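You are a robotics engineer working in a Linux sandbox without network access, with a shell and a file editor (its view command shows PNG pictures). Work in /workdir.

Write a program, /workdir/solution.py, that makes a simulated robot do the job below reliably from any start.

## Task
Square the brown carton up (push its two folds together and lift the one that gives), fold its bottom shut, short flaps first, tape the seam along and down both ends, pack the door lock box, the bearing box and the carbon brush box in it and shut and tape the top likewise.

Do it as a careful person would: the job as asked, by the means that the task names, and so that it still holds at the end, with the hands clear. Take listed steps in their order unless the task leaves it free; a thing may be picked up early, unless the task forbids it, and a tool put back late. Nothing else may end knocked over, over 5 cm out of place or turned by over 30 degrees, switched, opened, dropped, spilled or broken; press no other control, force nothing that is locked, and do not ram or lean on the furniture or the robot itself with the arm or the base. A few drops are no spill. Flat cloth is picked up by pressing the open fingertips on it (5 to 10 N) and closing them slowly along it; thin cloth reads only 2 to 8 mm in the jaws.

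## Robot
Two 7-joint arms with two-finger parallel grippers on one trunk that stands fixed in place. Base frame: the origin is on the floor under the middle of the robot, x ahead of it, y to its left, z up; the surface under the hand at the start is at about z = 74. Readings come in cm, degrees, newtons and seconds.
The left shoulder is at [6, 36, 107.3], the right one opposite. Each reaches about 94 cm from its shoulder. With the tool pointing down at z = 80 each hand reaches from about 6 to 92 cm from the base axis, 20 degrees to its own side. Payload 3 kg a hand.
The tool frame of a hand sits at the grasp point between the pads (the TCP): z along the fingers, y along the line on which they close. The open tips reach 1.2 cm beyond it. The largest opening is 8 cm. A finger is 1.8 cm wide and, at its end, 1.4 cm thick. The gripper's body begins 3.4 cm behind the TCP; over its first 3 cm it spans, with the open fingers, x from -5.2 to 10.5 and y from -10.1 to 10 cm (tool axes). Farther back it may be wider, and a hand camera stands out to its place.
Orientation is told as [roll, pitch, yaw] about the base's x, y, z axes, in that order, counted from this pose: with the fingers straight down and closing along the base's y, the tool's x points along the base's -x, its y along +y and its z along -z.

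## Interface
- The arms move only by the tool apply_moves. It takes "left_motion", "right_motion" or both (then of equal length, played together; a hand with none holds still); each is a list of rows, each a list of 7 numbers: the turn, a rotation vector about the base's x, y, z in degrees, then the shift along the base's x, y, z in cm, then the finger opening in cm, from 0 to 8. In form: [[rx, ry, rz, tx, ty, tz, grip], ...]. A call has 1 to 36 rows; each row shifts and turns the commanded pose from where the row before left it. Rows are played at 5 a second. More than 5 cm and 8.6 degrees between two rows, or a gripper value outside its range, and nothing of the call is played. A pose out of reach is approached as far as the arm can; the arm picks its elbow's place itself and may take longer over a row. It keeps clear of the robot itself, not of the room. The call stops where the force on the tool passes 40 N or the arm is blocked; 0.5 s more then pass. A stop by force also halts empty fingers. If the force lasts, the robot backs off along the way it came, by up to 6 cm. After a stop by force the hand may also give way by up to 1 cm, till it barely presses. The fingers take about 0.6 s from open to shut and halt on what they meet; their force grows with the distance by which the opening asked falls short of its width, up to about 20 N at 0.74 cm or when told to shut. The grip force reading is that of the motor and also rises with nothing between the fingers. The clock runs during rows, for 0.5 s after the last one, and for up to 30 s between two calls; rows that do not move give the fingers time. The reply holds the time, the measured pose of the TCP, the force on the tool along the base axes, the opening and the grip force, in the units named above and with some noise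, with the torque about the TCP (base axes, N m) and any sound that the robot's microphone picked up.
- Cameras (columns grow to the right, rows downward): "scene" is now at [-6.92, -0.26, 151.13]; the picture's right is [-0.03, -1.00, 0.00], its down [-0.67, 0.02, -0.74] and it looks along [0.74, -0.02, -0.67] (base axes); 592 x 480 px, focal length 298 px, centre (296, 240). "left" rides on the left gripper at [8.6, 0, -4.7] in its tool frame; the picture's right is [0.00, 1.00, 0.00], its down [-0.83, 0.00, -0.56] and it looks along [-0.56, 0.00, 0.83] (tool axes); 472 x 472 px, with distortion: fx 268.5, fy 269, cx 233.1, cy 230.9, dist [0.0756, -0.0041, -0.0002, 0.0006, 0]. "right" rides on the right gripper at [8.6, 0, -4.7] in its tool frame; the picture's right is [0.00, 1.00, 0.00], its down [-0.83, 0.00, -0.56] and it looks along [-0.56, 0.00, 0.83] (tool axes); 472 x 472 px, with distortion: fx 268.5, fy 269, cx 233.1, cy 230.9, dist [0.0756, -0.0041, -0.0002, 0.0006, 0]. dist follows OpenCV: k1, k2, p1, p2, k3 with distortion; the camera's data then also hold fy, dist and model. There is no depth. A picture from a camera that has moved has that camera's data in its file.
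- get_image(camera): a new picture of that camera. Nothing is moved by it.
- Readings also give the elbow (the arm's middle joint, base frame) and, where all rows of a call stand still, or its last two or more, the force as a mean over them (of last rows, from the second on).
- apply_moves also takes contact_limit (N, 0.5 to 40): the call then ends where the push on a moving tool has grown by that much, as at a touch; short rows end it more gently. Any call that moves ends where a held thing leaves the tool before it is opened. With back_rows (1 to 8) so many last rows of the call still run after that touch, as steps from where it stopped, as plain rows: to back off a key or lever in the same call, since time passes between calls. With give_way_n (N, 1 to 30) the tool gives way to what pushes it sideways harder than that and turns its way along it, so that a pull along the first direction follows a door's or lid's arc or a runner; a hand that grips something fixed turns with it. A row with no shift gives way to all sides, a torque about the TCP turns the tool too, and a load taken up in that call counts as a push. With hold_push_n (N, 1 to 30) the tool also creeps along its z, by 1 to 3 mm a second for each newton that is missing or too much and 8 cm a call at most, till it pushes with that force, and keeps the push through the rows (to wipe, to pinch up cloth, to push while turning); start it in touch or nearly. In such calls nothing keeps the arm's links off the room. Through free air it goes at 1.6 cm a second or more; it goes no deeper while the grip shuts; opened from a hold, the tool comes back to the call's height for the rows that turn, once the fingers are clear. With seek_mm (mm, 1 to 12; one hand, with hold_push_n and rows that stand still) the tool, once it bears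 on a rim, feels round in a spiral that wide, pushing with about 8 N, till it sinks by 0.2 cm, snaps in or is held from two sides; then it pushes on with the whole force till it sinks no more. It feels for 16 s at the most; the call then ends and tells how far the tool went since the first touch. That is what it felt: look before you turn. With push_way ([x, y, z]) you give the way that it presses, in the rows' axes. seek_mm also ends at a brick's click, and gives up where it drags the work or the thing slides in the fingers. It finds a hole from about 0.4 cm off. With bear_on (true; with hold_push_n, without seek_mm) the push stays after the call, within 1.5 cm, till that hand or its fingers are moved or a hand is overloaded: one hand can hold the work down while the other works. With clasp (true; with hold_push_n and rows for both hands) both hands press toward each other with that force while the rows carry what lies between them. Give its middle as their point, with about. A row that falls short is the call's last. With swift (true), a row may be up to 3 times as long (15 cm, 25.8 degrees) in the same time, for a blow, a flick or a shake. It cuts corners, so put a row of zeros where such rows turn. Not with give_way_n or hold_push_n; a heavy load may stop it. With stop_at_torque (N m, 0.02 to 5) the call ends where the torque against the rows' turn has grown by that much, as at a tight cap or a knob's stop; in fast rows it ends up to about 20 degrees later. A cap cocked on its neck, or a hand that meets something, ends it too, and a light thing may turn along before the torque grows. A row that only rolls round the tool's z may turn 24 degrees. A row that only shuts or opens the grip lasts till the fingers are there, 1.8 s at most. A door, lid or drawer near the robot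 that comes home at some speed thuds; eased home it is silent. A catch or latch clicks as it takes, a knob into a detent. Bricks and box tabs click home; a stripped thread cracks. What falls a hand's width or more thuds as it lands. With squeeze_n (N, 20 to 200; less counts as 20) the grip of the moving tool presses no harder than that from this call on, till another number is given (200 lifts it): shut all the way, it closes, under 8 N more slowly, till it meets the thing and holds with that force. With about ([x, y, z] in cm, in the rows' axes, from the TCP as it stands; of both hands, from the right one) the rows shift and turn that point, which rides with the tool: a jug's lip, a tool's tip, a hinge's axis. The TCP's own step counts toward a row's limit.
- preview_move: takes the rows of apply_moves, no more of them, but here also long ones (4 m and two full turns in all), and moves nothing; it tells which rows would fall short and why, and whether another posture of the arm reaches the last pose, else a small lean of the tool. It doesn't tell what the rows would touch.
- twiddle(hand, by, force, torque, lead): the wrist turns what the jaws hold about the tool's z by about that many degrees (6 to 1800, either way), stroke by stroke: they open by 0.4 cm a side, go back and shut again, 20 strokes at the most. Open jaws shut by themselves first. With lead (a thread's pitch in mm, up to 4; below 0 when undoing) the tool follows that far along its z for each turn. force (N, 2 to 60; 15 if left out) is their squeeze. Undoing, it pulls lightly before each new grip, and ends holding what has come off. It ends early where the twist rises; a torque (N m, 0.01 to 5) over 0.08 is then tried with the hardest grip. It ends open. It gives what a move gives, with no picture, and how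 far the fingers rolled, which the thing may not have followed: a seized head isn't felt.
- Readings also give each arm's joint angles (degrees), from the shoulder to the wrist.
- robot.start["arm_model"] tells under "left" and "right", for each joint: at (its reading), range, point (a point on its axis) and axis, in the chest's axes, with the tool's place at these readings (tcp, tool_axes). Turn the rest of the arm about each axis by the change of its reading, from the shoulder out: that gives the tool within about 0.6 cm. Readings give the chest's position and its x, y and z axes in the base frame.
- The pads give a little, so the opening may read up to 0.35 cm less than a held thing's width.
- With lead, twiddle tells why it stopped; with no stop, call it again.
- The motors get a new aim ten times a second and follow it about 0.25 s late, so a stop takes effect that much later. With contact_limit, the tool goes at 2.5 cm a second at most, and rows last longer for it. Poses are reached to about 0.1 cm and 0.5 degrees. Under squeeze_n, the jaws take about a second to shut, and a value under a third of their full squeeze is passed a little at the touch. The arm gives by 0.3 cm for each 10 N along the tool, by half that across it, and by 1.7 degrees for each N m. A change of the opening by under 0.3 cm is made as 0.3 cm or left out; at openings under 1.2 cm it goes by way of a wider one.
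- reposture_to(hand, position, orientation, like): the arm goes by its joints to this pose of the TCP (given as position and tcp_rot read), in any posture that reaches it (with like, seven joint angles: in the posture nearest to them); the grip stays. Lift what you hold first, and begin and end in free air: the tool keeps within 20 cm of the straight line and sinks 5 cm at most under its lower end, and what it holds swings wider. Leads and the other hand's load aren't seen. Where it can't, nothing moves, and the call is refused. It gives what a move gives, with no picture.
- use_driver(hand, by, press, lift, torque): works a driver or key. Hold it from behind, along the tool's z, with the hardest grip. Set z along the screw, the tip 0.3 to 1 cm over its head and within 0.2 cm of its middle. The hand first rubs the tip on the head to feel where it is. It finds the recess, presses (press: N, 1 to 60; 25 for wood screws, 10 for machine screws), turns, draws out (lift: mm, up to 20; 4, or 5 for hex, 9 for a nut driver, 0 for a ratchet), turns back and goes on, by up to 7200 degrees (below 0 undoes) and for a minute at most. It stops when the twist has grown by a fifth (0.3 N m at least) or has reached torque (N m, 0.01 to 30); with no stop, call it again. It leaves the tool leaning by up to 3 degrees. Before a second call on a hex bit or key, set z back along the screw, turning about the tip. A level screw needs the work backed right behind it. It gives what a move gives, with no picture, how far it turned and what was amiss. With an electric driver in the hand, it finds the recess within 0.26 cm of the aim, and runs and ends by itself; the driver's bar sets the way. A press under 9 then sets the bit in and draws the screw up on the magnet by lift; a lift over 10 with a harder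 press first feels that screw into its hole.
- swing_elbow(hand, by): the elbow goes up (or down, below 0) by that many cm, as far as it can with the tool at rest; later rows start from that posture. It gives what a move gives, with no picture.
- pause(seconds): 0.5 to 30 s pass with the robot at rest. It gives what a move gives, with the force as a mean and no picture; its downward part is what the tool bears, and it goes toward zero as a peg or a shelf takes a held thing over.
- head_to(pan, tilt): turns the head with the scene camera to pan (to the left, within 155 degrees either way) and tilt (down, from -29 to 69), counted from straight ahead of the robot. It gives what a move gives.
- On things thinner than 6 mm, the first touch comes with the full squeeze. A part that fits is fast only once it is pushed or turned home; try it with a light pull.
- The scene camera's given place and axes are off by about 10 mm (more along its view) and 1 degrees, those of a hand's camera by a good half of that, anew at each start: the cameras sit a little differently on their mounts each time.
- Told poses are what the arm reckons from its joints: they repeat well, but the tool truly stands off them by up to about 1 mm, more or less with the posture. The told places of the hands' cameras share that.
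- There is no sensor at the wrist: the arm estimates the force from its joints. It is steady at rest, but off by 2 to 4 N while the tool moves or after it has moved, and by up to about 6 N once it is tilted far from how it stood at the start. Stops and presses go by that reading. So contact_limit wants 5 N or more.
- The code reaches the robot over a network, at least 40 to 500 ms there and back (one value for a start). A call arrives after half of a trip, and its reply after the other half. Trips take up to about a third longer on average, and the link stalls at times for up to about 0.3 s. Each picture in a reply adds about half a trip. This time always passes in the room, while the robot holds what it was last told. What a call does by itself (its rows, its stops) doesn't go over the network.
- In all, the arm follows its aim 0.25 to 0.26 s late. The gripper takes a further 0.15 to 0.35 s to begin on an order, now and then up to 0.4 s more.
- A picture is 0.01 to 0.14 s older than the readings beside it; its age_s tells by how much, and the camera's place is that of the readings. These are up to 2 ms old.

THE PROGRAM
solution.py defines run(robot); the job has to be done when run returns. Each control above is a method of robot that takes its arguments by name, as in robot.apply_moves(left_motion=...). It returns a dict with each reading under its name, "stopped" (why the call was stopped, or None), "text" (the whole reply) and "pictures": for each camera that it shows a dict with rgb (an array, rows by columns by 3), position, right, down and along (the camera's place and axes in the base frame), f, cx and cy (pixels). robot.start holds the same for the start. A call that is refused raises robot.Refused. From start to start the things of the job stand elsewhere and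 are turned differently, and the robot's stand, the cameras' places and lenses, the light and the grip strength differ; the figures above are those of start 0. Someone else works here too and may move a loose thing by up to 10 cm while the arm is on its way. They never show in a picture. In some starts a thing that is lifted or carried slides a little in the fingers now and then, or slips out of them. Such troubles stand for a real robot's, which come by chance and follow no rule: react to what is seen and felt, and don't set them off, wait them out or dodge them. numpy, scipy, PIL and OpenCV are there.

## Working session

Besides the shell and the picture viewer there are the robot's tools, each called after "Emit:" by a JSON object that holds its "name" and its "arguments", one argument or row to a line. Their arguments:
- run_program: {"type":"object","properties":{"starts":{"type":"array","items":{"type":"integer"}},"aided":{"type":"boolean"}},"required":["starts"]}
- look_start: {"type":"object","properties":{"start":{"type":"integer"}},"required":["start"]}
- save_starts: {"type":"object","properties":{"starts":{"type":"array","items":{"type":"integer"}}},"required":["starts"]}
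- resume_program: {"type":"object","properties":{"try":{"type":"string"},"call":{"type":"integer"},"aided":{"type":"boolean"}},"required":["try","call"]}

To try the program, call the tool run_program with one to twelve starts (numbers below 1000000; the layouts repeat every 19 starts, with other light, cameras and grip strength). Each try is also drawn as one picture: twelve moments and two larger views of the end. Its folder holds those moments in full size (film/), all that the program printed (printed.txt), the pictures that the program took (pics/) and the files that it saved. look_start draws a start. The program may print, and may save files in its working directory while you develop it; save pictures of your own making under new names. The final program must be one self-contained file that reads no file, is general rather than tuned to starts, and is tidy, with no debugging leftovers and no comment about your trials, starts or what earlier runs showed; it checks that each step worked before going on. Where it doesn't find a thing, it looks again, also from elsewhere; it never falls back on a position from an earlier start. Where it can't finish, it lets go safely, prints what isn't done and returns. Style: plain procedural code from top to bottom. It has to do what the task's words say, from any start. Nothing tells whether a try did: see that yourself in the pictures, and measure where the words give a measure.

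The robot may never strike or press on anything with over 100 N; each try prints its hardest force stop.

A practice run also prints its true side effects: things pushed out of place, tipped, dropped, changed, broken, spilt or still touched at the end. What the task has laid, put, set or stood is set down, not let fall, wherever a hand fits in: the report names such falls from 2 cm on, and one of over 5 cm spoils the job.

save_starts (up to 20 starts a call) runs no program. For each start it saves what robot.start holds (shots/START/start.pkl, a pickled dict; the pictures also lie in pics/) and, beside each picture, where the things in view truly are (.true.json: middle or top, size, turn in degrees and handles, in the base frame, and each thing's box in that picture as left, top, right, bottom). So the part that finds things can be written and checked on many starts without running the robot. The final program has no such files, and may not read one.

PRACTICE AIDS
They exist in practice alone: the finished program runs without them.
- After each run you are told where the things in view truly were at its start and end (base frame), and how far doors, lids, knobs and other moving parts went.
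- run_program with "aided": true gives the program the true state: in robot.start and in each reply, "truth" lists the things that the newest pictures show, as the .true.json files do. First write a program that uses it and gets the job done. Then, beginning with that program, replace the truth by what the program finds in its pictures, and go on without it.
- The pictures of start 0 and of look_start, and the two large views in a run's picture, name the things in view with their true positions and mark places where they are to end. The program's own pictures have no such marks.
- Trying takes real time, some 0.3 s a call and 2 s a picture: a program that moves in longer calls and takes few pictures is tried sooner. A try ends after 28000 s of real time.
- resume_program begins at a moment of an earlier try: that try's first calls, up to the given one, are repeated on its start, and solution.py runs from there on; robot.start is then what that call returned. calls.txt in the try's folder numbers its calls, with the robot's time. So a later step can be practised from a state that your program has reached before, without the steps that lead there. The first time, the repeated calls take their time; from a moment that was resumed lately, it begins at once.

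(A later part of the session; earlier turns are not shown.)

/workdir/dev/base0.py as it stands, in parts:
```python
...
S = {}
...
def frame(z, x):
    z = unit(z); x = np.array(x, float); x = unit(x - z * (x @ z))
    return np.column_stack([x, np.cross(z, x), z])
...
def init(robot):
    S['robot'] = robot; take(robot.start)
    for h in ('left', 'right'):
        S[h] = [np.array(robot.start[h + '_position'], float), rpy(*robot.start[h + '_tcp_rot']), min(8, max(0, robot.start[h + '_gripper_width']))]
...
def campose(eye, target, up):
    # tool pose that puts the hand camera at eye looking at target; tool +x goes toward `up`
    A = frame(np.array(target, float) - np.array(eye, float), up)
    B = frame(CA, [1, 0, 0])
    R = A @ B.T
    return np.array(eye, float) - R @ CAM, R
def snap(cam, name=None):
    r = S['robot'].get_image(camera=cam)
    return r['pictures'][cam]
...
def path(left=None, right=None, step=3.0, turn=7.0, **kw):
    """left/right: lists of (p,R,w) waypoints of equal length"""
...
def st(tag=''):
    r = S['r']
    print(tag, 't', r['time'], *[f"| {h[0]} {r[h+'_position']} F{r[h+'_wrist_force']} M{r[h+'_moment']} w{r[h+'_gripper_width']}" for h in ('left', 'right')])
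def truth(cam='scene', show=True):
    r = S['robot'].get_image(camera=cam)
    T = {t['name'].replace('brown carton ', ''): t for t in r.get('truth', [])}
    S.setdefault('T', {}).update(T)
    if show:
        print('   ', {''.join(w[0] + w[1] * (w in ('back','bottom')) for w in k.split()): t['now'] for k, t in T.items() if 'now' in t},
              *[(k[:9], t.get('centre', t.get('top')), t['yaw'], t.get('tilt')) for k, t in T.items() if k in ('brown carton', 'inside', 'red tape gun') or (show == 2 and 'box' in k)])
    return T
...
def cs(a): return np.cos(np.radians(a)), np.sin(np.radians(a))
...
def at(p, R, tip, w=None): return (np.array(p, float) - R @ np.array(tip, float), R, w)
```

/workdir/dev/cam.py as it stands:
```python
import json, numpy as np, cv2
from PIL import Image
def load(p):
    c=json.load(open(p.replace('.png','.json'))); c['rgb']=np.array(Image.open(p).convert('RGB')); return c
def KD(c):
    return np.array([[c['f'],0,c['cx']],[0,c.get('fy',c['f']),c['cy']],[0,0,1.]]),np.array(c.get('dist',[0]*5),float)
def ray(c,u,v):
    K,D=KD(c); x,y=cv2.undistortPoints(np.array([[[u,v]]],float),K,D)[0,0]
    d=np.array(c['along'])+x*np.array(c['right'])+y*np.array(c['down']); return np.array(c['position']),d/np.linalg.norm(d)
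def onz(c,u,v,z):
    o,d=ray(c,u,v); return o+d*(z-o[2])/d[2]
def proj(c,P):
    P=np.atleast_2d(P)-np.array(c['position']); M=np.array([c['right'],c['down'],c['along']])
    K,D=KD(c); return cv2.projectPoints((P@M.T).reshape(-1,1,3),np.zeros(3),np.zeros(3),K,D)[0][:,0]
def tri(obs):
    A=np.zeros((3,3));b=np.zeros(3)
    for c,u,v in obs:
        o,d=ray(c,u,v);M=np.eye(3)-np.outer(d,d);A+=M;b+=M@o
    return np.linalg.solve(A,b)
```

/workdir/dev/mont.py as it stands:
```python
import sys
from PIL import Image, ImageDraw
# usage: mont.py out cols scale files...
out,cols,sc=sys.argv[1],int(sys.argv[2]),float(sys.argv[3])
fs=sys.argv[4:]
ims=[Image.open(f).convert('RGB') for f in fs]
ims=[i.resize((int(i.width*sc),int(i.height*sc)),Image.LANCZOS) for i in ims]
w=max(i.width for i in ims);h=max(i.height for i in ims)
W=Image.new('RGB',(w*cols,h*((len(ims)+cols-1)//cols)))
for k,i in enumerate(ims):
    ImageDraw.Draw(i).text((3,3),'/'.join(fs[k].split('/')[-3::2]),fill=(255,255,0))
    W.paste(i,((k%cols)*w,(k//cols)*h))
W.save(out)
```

View /tmp/m.png

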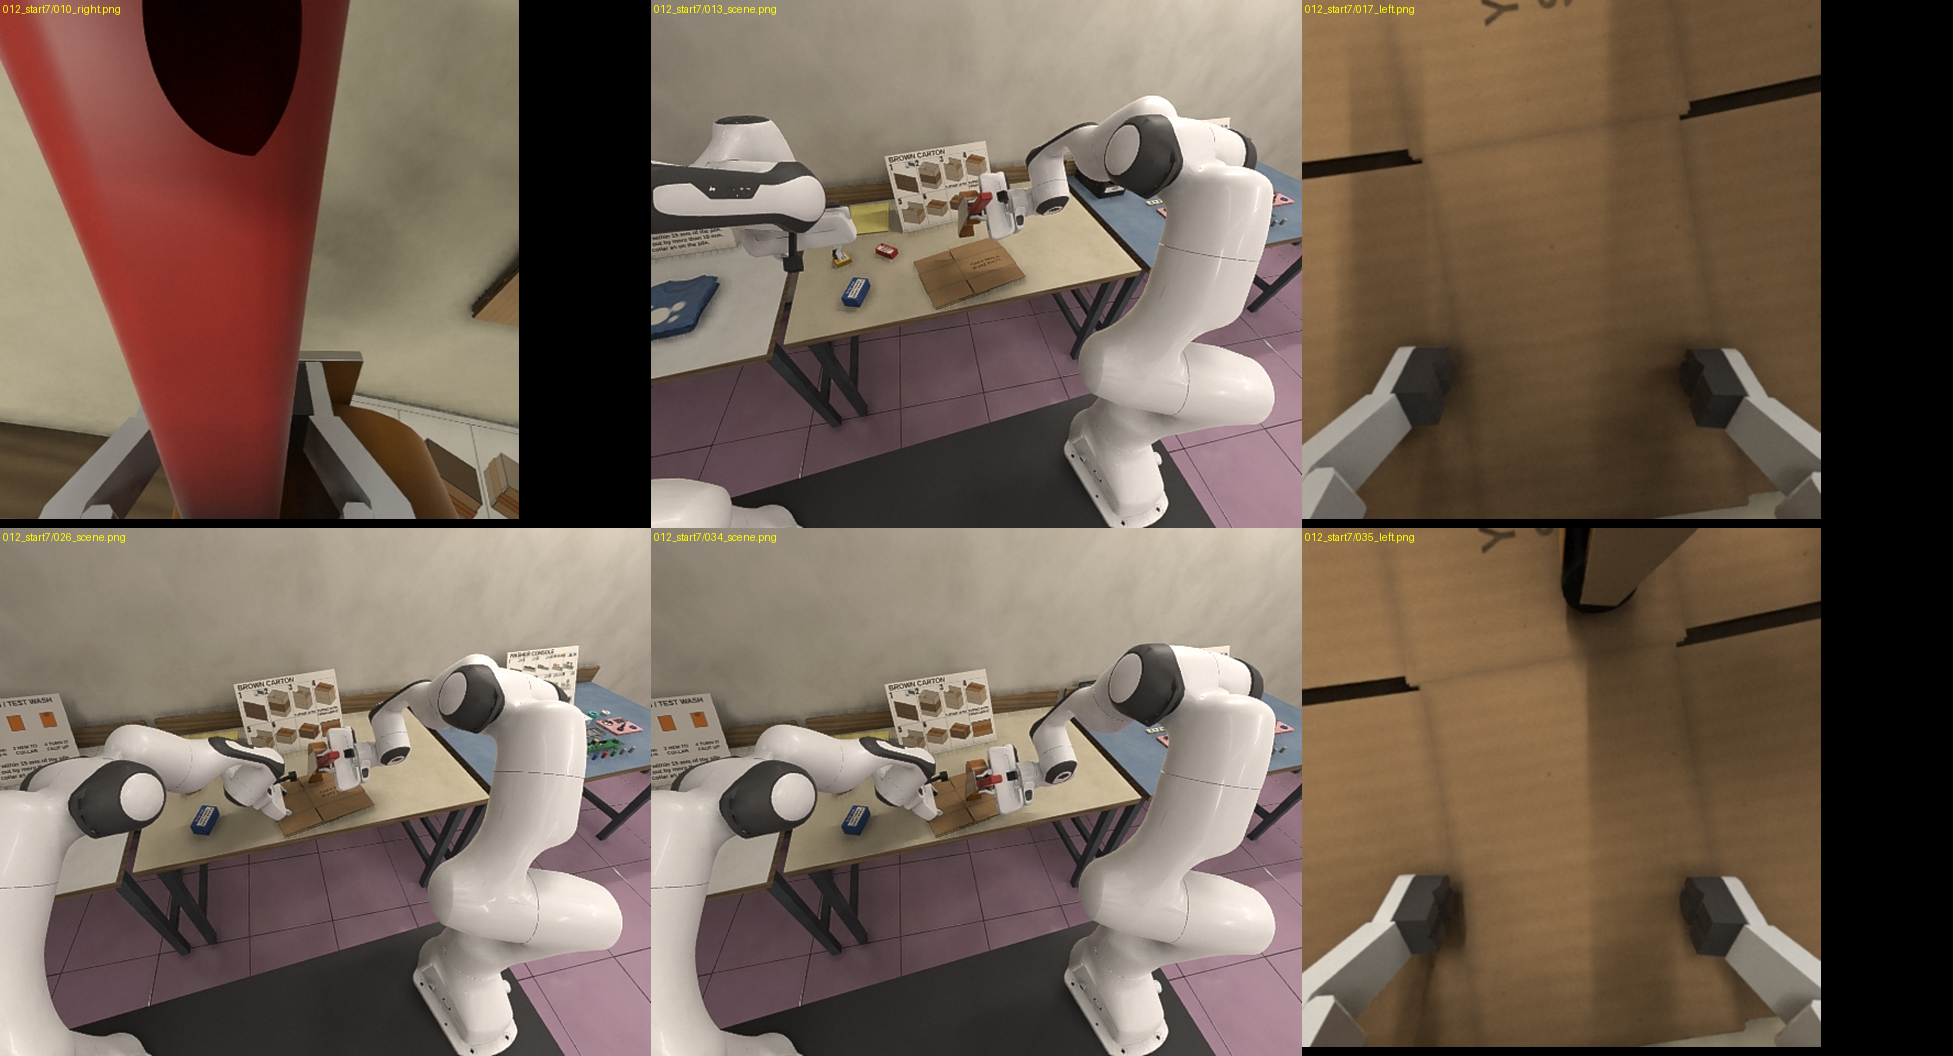

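```bash
cd /workdir; cat dev/base0.py - > solution.py <<'EOF'
def run(robot):
    init(robot)
    S['right'][2]=0
    path(left=[([66,0,90],None,8)])
    path(left=[campose((74,-6,90),(68,-22,76),Z)]);st()
    snap('left')
    path(right=[(S['right'][0]+Z*4,None)],step=0.5);st()
    snap('left')
    path(right=[(S['right'][0]+Z*5,None)],step=0.5);st()
    snap('left')
EOF
```

```text
(no output)
```

Emit:
{"name": "resume_program", "arguments": {
  "try": "runs/012_start7",
  "call": 29
}}

```text
start 7: the program ran to its end; ended at 64 s after 7 calls; force stops 0; side effects: wc gun is still touched; picture: runs/013_start7/film.png
truly, at the start (base frame, cm): brown carton middle [66.0, -12.8, 74.2], turned -80.0 degrees; door lock box middle [64.7, 18.5, 76.0], turned 158.0 degrees; brown carton inside top [61.6, -13.6, 81.3], turned -80.0 degrees; bearing box middle [83.3, 24.3, 75.0], turned -155.0 degrees; carbon brush box middle [83.4, 8.0, 75.3], turned 49.0 degrees; brown carton back bottom flap middle [59.9, -28.1, 75.1], turned to 0.0 degrees (shut 90.0, open 0.0); brown carton back wall middle [68.4, -26.6, 75.1], turned to 178.0 degrees (shut 90.0, open 0.0); brown carton front bottom flap middle [57.5, -14.3, 74.2], turned to 0.0 degrees (shut 90.0, open 0.0); brown carton left bottom flap middle [57.4, -11.3, 74.8], turned to 0.0 degrees (shut 90.0, open 0.0); brown carton left wall middle [65.5, -9.8, 74.8], turned to 2.0 degrees (shut 90.0, open 0.0); brown carton back top flap middle [76.9, -25.1, 75.1], turned to 0.0 degrees (shut 90.0, open 0.0); brown carton front top flap middle [74.5, -11.3, 74.2], turned to 0.0 degrees (shut 90.0, open 0.0); brown carton left top flap middle [73.6, -8.4, 74.8], turned to 0.0 degrees (shut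 90.0, open 0.0); red tape gun middle [81.4, -55.6, 76.9], turned 23.0 degrees
truly, at the end (base frame, cm): door lock box middle [64.7, 18.5, 76.0], turned 158.0 degrees; brown carton inside top [61.6, -13.6, 81.3], turned -80.0 degrees; bearing box middle [83.3, 24.3, 75.0], turned -155.0 degrees; red tape gun middle [58.8, -21.7, 98.6], turned 5.0 degrees; brown carton left top flap middle [73.6, -8.4, 74.8], turned to 0.3 degrees (shut 90.0, open 0.0); brown carton front top flap middle [74.5, -11.3, 74.2], turned to 0.1 degrees (shut 90.0, open 0.0); brown carton left wall middle [65.5, -9.9, 74.8], turned to 2.0 degrees (shut 90.0, open 0.0); brown carton left bottom flap middle [57.4, -11.3, 74.8], turned to 0.0 degrees (shut 90.0, open 0.0); brown carton front bottom flap middle [57.5, -14.3, 74.2], turned to 0.1 degrees (shut 90.0, open 0.0); brown carton back top flap middle [76.9, -25.1, 75.0], turned to 0.4 degrees (shut 90.0, open 0.0); brown carton back wall middle [68.4, -26.6, 75.1], turned to 178.0 degrees (shut 90.0, open 0.0); brown carton back bottom flap middle [59.9, -28.1, 75.1], turned to 0.0 degrees (shut 90.0, open 0.0); leaflet middle [106.2, -18.8, 87.3], turned -83.0 degrees
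truly, parts that move: brown carton back bottom flap turns from 90 (shut) to 0 (open) degrees: 0 at the start, 0 to 0 on the way, 0 at the end; brown carton back wall turns from 90 (shut) to 0 (open) degrees: 178 at the start, 178 to 178 on the way, 178 at the end; brown carton front bottom flap turns from 90 (shut) to 0 (open) degrees: 0 at the start, 0 to 0.1 on the way, 0.1 at the end; brown carton left bottom flap turns from 90 (shut) to 0 (open) degrees: 0 at the start, 0 to 0 on the way, 0 at the end; brown carton left wall turns from 90 (shut) to 0 (open) degrees: 2 at the start, 2 to 2 on the way, 2 at the end; brown carton back top flap turns from 90 (shut) to 0 (open) degrees: 0 at the start, 0 to 0.5 on the way, 0.4 at the end; brown carton front top flap turns from 90 (shut) to 0 (open) degrees: 0 at the start, 0 to 0.1 on the way, 0.1 at the end; brown carton left top flap turns from 90 (shut) to 0 (open) degrees: 0 at the start, 0 to 0.3 on the way, 0.3 at the end
 t 56.4 | l [72.13, -9.08, 81.63] F[5.5, 0.3, 3.3] M[0.29, -0.16, -0.55] w7.99 | r [55.13, -20.89, 91.59] F[-0.2, 1.4, 4.7] M[0.17, -0.71, 0.26] w2.22
 t 59.7 | l [72.13, -9.06, 81.59] F[6.0, 0.1, 3.5] M[0.31, -0.14, -0.67] w7.99 | r [55.09, -20.94, 95.27] F[-0.7, 4.3, -6.0] M[0.19, 0.39, -0.01] w2.18
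 t 63.3 | l [72.13, -9.06, 81.59] F[5.8, 0.1, 3.5] M[0.31, -0.14, -0.65] w7.99 | r [55.1, -20.93, 100.23] F[0.4, 1.5, -5.0] M[0.11, 0.36, 0.07] w2.18
```

```bash
cd /workdir; P=$(ls -d runs/013*)/pics; python3 -c "
import glob
from PIL import Image
fs=sorted(glob.glob('$P/*left.png'))[-3:]
W=Image.new('RGB',(660*3,660))
for i,f in enumerate(fs): W.paste(Image.open(f).rotate(180).resize((660,660),Image.LANCZOS),(660*i,0))
W.save('/tmp/m.png')"
```

```text
(no output)
```

View /tmp/m.png

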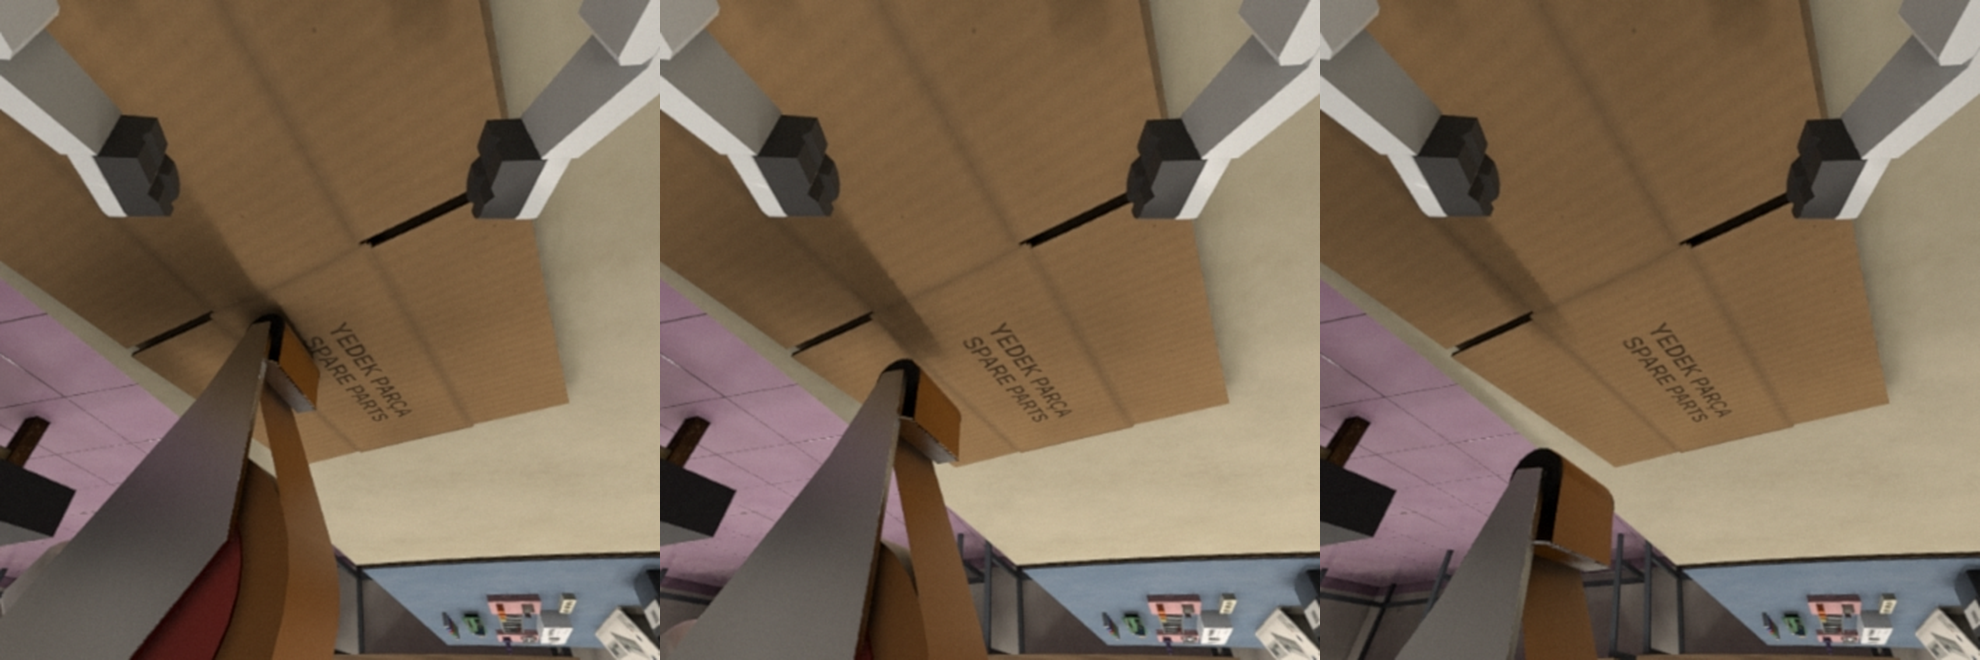

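```bash
cd /workdir; python3 - <<'EOF'
import sys,glob; sys.path.insert(0,'dev')
from cam import *
out=[]
s=3
for i in range(19):
    k=load(f'shots/{i}/pics/000_scene.png')
    yy,xx=np.meshgrid(np.arange(60,-100,-1/s),np.arange(120,35,-1/s))
    W=np.stack([xx,yy,74+0*xx],-1)
    px=proj(k,W.reshape(-1,3)).reshape(*xx.shape,2).astype('float32')
    im=cv2.remap(k['rgb'],px[...,0],px[...,1],cv2.INTER_CUBIC)
    for y in range(40,-100,-20):
        for x in range(40,120,10): cv2.circle(im,((60-y)*s,(120-x)*s),1,(0,255,255) if y else (255,0,0),-1)
        cv2.putText(im,str(y),((60-y)*s-8,250),0,0.35,(255,255,0))
    for x in range(40,120,10): cv2.putText(im,str(x),(0,(120-x)*s+3),0,0.35,(255,255,0))
    cv2.putText(im,str(i),(30,20),0,0.6,(0,255,0),2)
    out.append(im)
out.append(0*im)
Image.fromarray(np.vstack([np.hstack(out[i:i+4]) for i in range(0,20,4)])).save('/tmp/g.png')
EOF
```

```text
(no output)
```

View /tmp/g.png

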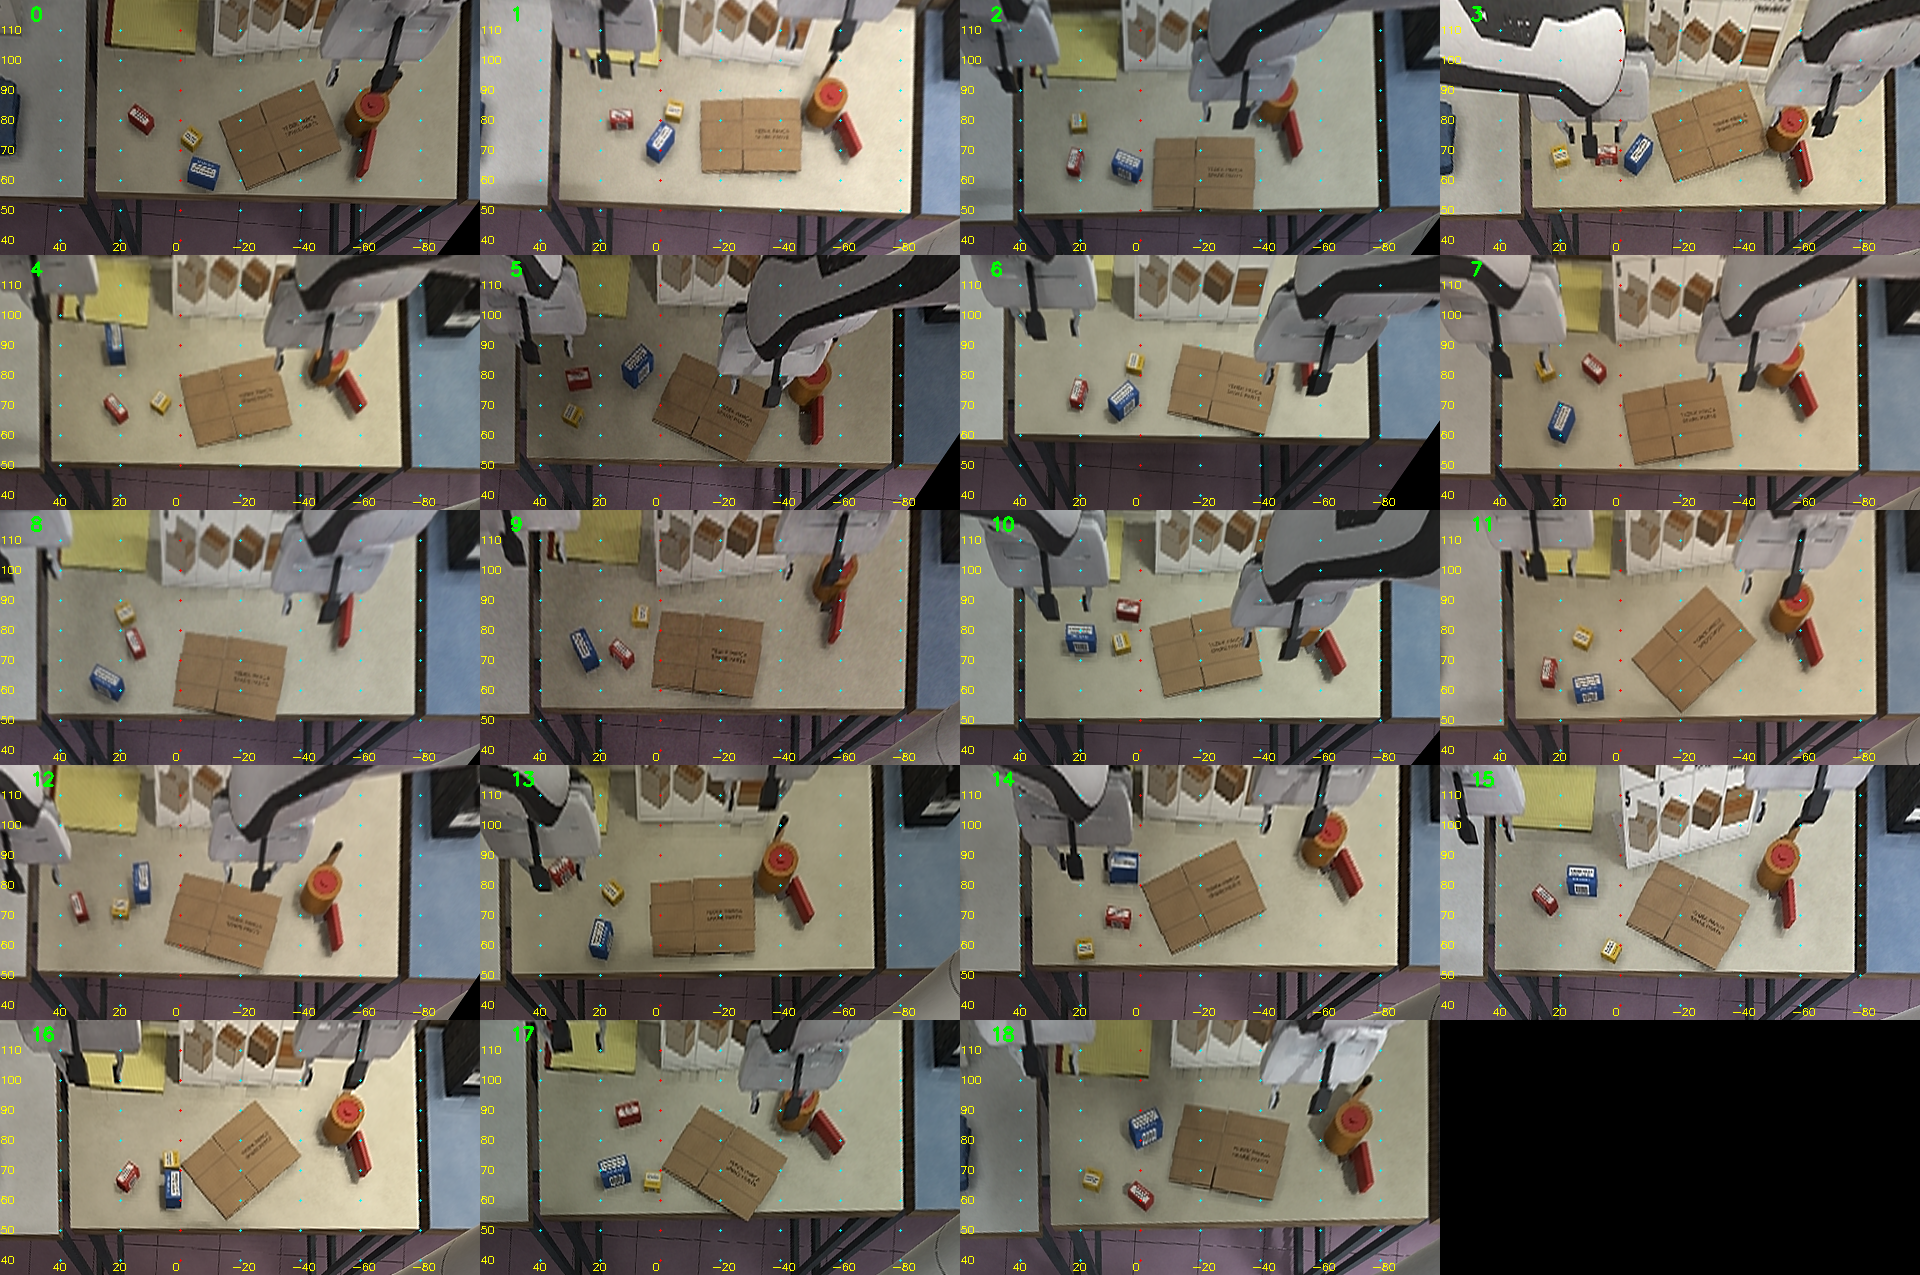

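```bash
cd /workdir; cat >> dev/base0.py <<'EOF'
X = np.array([1.0, 0, 0]); Y = np.array([0, 1.0, 0])
def walls():
    T = S['T']
    print('    ', {k: T[k]['centre'] for k in ('left wall', 'right wall', 'back wall', 'brown carton') if k in T})
EOF
cat dev/base0.py - > solution.py <<'EOF'
def run(robot):
    init(robot)
    a=np.radians(-80)
    el=np.array([np.cos(a),np.sin(a),0]);eh=np.array([-np.sin(a),np.cos(a),0])
    c=np.array([65.95,-12.6,81.3])
    def clasp(c,el,half,roll,dz=0):
        eh=np.cross(Z,el); x=Z*cs(roll)[0]+eh*cs(roll)[1]
        return at(c-el*half+Z*dz,frame(el,x),[0,0,1.2],6),at(c+el*half+Z*dz,frame(-el,x),[0,0,1.2],6)
    def both(ps,**kw): return path(left=[p[0] for p in ps],right=[p[1] for p in ps],**kw)
    path(right=[(S['right'][0]+Z*6+el*8,None)])
    both([clasp(c,el,16,-30,16),clasp(c,el,14,-30,1),clasp(c,el,11,-30,1)]);st()
    print(S['r']['left_joint angles'],S['r']['right_joint angles'])
    both([clasp(c,el,9.9,-30,1)],step=0.3);st();truth();walls()
    c2=np.array([66,-5,74+17.])
    both([clasp(c+Z*8,el,9.9,-30,1)],step=1.5);st()
    both([clasp(c2,-Y,9.9,-30)],step=1.5,turn=3);st()
    both([clasp(c2,-Y,9.9,r) for r in range(-20,61,10)],turn=5);st();truth();walls()
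    print(S['r']['left_joint angles'],S['r']['right_joint angles'])
    c2[2]=74+12.3+0.3
    both([clasp(c2,-Y,9.9,60)],step=1);st();truth();walls()
    both([clasp(c2-Z*0.4,-Y,9.9,60),clasp(c2-Z*0.4,-Y,11,60),clasp(c2,-Y,16,60)],step=0.7);st();truth();walls()
    print({k:(t.get('pivot'),t['centre']) for k,t in S['T'].items() if 'flap' in k})
EOF
```

```text
(no output)
```

Emit:
{"name": "resume_program", "arguments": {
  "try": "runs/011_start7",
  "call": 46,
  "aided": true
}}

```text
start 7: the program ran to its end; ended at 111 s after 12 calls; force stops 0; side effects: none; picture: runs/014_start7/film.png
truly, at the start (base frame, cm): brown carton middle [66.0, -12.8, 74.2], turned -80.0 degrees; door lock box middle [64.7, 18.5, 76.0], turned 158.0 degrees; brown carton inside top [61.6, -13.6, 81.3], turned -80.0 degrees; bearing box middle [83.3, 24.3, 75.0], turned -155.0 degrees; carbon brush box middle [83.4, 8.0, 75.3], turned 49.0 degrees; brown carton back bottom flap middle [59.9, -28.1, 75.1], turned to 0.0 degrees (shut 90.0, open 0.0); brown carton back wall middle [68.4, -26.6, 75.1], turned to 178.0 degrees (shut 90.0, open 0.0); brown carton front bottom flap middle [57.5, -14.3, 74.2], turned to 0.0 degrees (shut 90.0, open 0.0); brown carton left bottom flap middle [57.4, -11.3, 74.8], turned to 0.0 degrees (shut 90.0, open 0.0); brown carton left wall middle [65.5, -9.8, 74.8], turned to 2.0 degrees (shut 90.0, open 0.0); brown carton back top flap middle [76.9, -25.1, 75.1], turned to 0.0 degrees (shut 90.0, open 0.0); brown carton front top flap middle [74.5, -11.3, 74.2], turned to 0.0 degrees (shut 90.0, open 0.0); brown carton left top flap middle [73.6, -8.4, 74.8], turned to 0.0 degrees (shut 90.0, open 0.0); red tape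 gun middle [81.4, -55.6, 76.9], turned 23.0 degrees
truly, at the end (base frame, cm): brown carton middle [57.7, -4.9, 86.1], turned -90.0 degrees; door lock box middle [64.1, 19.9, 76.0], turned 169.0 degrees; bearing box middle [83.3, 24.3, 75.0], turned -155.0 degrees; carbon brush box middle [83.4, 8.0, 75.3], turned 49.0 degrees; brown carton left wall middle [65.0, 5.2, 86.1], turned to 89.6 degrees (shut 90.0, open 0.0); brown carton right wall middle [64.9, -15.1, 86.1], turned to 89.6 degrees (shut 90.0, open 0.0); brown carton left bottom flap middle [65.0, 5.2, 94.4], turned to 0.0 degrees (shut 90.0, open 0.0); brown carton right bottom flap middle [64.8, -15.1, 94.4], turned to -0.0 degrees (shut 90.0, open 0.0); brown carton left top flap middle [65.0, 5.2, 77.9], turned to 0.0 degrees (shut 90.0, open 0.0); brown carton right top flap middle [64.8, -15.1, 77.9], turned to -0.0 degrees (shut 90.0, open 0.0); brown carton back wall middle [72.1, -5.0, 86.1], turned to 90.4 degrees (shut 90.0, open 0.0); brown carton back bottom flap middle [72.1, -5.0, 94.8], turned to 0.0 degrees (shut 90.0, open 0.0); brown carton back top flap middle [72.1, -5.0, 77.5], turned to 0.0 degrees (shut 90.0, open 0.0); brown carton front bottom flap middle [57.7, -4.9, 94.8], turned to 0.0 degrees (shut 90.0, open 0.0); brown carton front top flap middle [57.7, -4.9, 77.5], turned to 0.1 degrees (shut 90.0, open 0.0); red tape gun middle [81.4, -55.6, 76.9], turned 23.0 degrees
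truly, parts that move: brown carton back bottom flap turns from 90 (shut) to 0 (open) degrees: 0 at the start, 0 to 0 on the way, 0 at the end; brown carton back wall turns from 90 (shut) to 0 (open) degrees: 178 at the start, 45.4 to 178 on the way, 90.4 at the end; brown carton front bottom flap turns from 90 (shut) to 0 (open) degrees: 0 at the start, 0 to 0 on the way, 0 at the end; brown carton left bottom flap turns from 90 (shut) to 0 (open) degrees: 0 at the start, 0 to 0 on the way, 0 at the end; brown carton left wall turns from 90 (shut) to 0 (open) degrees: 2 at the start, 2 to 134.6 on the way, 89.6 at the end; brown carton back top flap turns from 90 (shut) to 0 (open) degrees: 0 at the start, 0 to 0 on the way, 0 at the end; brown carton front top flap turns from 90 (shut) to 0 (open) degrees: 0 at the start, 0 to 0.1 on the way, 0.1 at the end; brown carton left top flap turns from 90 (shut) to 0 (open) degrees: 0 at the start, 0 to 0 on the way, 0 at the end
81.4, -55.6, 76.9], 23.0, 0)
     {'left wall': [64.3, -2.6, 81.4], 'right wall': [67.8, -22.6, 81.4], 'back wall': [66.1, -12.6, 88.5], 'brown carton': [66.0, -12.5, 74.2]}
 t 97.3 | l [64.16, -1.18, 90.18] F[1.3, 10.8, 2.5] M[0.16, -0.05, -0.65] w5.96 | r [68.04, -24.0, 90.27] F[0.3, -6.0, -2.3] M[0.28, 0.15, 0.02] w5.96
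 t 99.5 | l [66.19, 6.58, 90.93] F[4.3, 8.9, 2.1] M[0.35, -0.24, -0.67] w5.96 | r [66.1, -16.57, 90.87] F[-0.3, -6.8, -1.7] M[0.25, 0.01, 0.05] w5.96
 t 104.0 | l [66.24, 6.6, 90.94] F[4.4, 11.2, 0.9] M[-0.02, -0.33, -0.59] w5.96 | r [66.07, -16.51, 90.96] F[-0.5, -6.7, -1.8] M[0.31, 0.2, 0.08] w5.96
    {'lw': 90.0, 'ltf': 0.0, 'rbof': -0.0, 'lbof': 0.0, 'baw': 90.0, 'batf': 0.0, 'babof': 0.0, 'ftf': 0.1, 'fbof': 0.0} ('brown car', [57.9, -4.9, 91.0], -90.0, 90) ('red tape ', [81.4, -55.6, 76.9], 23.0, 0)
     {'left wall': [65.1, 5.2, 91.0], 'right wall': [67.8, -22.6, 81.4], 'back wall': [72.2, -5.0, 90.9], 'brown carton': [57.9, -4.9, 91.0]}
[-6.3, 44.0, 18.0, 103.0, 88.7, 76.0, 93.8] [-22.7, 44.2, 25.1, 105.7, 77.1, 77.8, 94.7]
 t 106.7 | l [66.19, 6.62, 86.55] F[4.6, 8.7, 2.8] M[0.08, -0.22, -0.73] w5.96 | r [66.07, -16.52, 86.59] F[-1.1, -7.3, -0.5] M[0.22, 0.17, 0.03] w5.96
    {'lw': 90.0, 'ltf': 0.0, 'rbof': -0.0, 'lbof': 0.0, 'baw': 90.0, 'batf': 0.0, 'babof': 0.0, 'ftf': 0.1, 'fbof': 0.0} ('brown car', [57.9, -4.9, 86.6], -90.0, 90) ('red tape ', [81.4, -55.6, 76.9], 23.0, 0)
     {'left wall': [65.2, 5.2, 86.6], 'right wall': [67.8, -22.6, 81.4], 'back wall': [72.3, -5.0, 86.5], 'brown carton': [57.9, -4.9, 86.6]}
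 t 110.6 | l [66.04, 12.24, 86.66] F[4.9, 1.5, 1.7] M[0.01, -0.24, -0.64] w5.96 | r [66.0, -22.16, 86.66] F[0.2, 4.5, -2.2] M[0.29, 0.14, 0.1] w5.96
    {'lw': 89.6, 'lbof': 0.0, 'rbof': -0.0, 'ltf': 0.0, 'baw': 90.4, 'babof': 0.0, 'batf': 0.0, 'fbof': 0.0, 'ftf': 0.1} ('brown car', [57.7, -4.9, 86.1], -90.0, 90) ('red tape ', [81.4, -55.6, 76.9], 23.0, 0)
     {'left wall': [65.0, 5.2, 86.1], 'right wall': [67.8, -22.6, 81.4], 'back wall': [72.1, -5.0, 86.1], 'brown carton': [57.7, -4.9, 86.1]}
{'left top flap': ([65.0, 5.2, 81.5], [65.0, 5.2, 77.9]), 'right bottom flap': ([64.8, -15.1, 90.8], [64.8, -15.1, 94.4]), 'left bottom flap': ([65.0, 5.2, 90.8], [65.0, 5.2, 94.4]), 'back bottom flap': ([72.1, -5.0, 91.2], [72.1, -5.0, 94.8]), 'back top flap': ([72.1, -5.0, 81.1], [72.1, -5.0, 77.5]), 'front top flap': ([57.7, -4.9, 81.1], [57.7, -4.9, 77.5]), 'front bottom flap': ([57.7, -4.9, 91.2], [57.7, -4.9, 94.8])}
```

```bash
cd /workdir; R=$(ls -d runs/* | tail -1); cut -c1-200 $R/printed.txt | head -9; tail -1 $R/calls.txt;  python3 dev/mont.py /tmp/m.png 2 1.2 $(ls $R/pics/*scene.png | tail -n 3 | sed -n '1p;3p')
```

```text
 t 92.6 | l [63.89, -0.5, 82.27] F[4.8, 2.8, 3.1] M[-0.07, -0.11, -0.6] w5.96 | r [68.05, -24.67, 82.35] F[-1.0, 2.0, -1.2] M[0.19, 0.13, 0.03] w5.96
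[-0.5, 52.7, 21.1, 103.5, 104.6, 65.8, -10.9] [-25.8, 64.1, 22.2, 82.8, 58.1, 89.8, 9.1]
 t 94.4 | l [64.1, -1.17, 82.34] F[2.0, 13.7, 5.9] M[0.15, -0.08, -0.7] w5.96 | r [68.04, -23.97, 82.41] F[1.2, -4.8, -0.7] M[0.43, 0.24, 0.03] w5.96
    {'lw': 89.5, 'rw': 89.5, 'ltf': 0.0, 'rbof': -0.0, 'lbof': 0.0, 'baw': 90.5, 'babof': 0.0, 'batf': 0.0, 'ftf': 0.1, 'fbof': 0.0} ('brown car', [66.0, -12.5, 74.2], -80.0, 0) ('red tape ', [81.4, -
     {'left wall': [64.3, -2.6, 81.4], 'right wall': [67.8, -22.6, 81.4], 'back wall': [66.1, -12.6, 88.5], 'brown carton': [66.0, -12.5, 74.2]}
 t 97.3 | l [64.16, -1.18, 90.18] F[1.3, 10.8, 2.5] M[0.16, -0.05, -0.65] w5.96 | r [68.04, -24.0, 90.27] F[0.3, -6.0, -2.3] M[0.28, 0.15, 0.02] w5.96
 t 99.5 | l [66.19, 6.58, 90.93] F[4.3, 8.9, 2.1] M[0.35, -0.24, -0.67] w5.96 | r [66.1, -16.57, 90.87] F[-0.3, -6.8, -1.7] M[0.25, 0.01, 0.05] w5.96
 t 104.0 | l [66.24, 6.6, 90.94] F[4.4, 11.2, 0.9] M[-0.02, -0.33, -0.59] w5.96 | r [66.07, -16.51, 90.96] F[-0.5, -6.7, -1.8] M[0.31, 0.2, 0.08] w5.96
    {'lw': 90.0, 'ltf': 0.0, 'rbof': -0.0, 'lbof': 0.0, 'baw': 90.0, 'batf': 0.0, 'babof': 0.0, 'ftf': 0.1, 'fbof': 0.0} ('brown car', [57.9, -4.9, 91.0], -90.0, 90) ('red tape ', [81.4, -55.6, 76.9],
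58 111.0 s get_image
```

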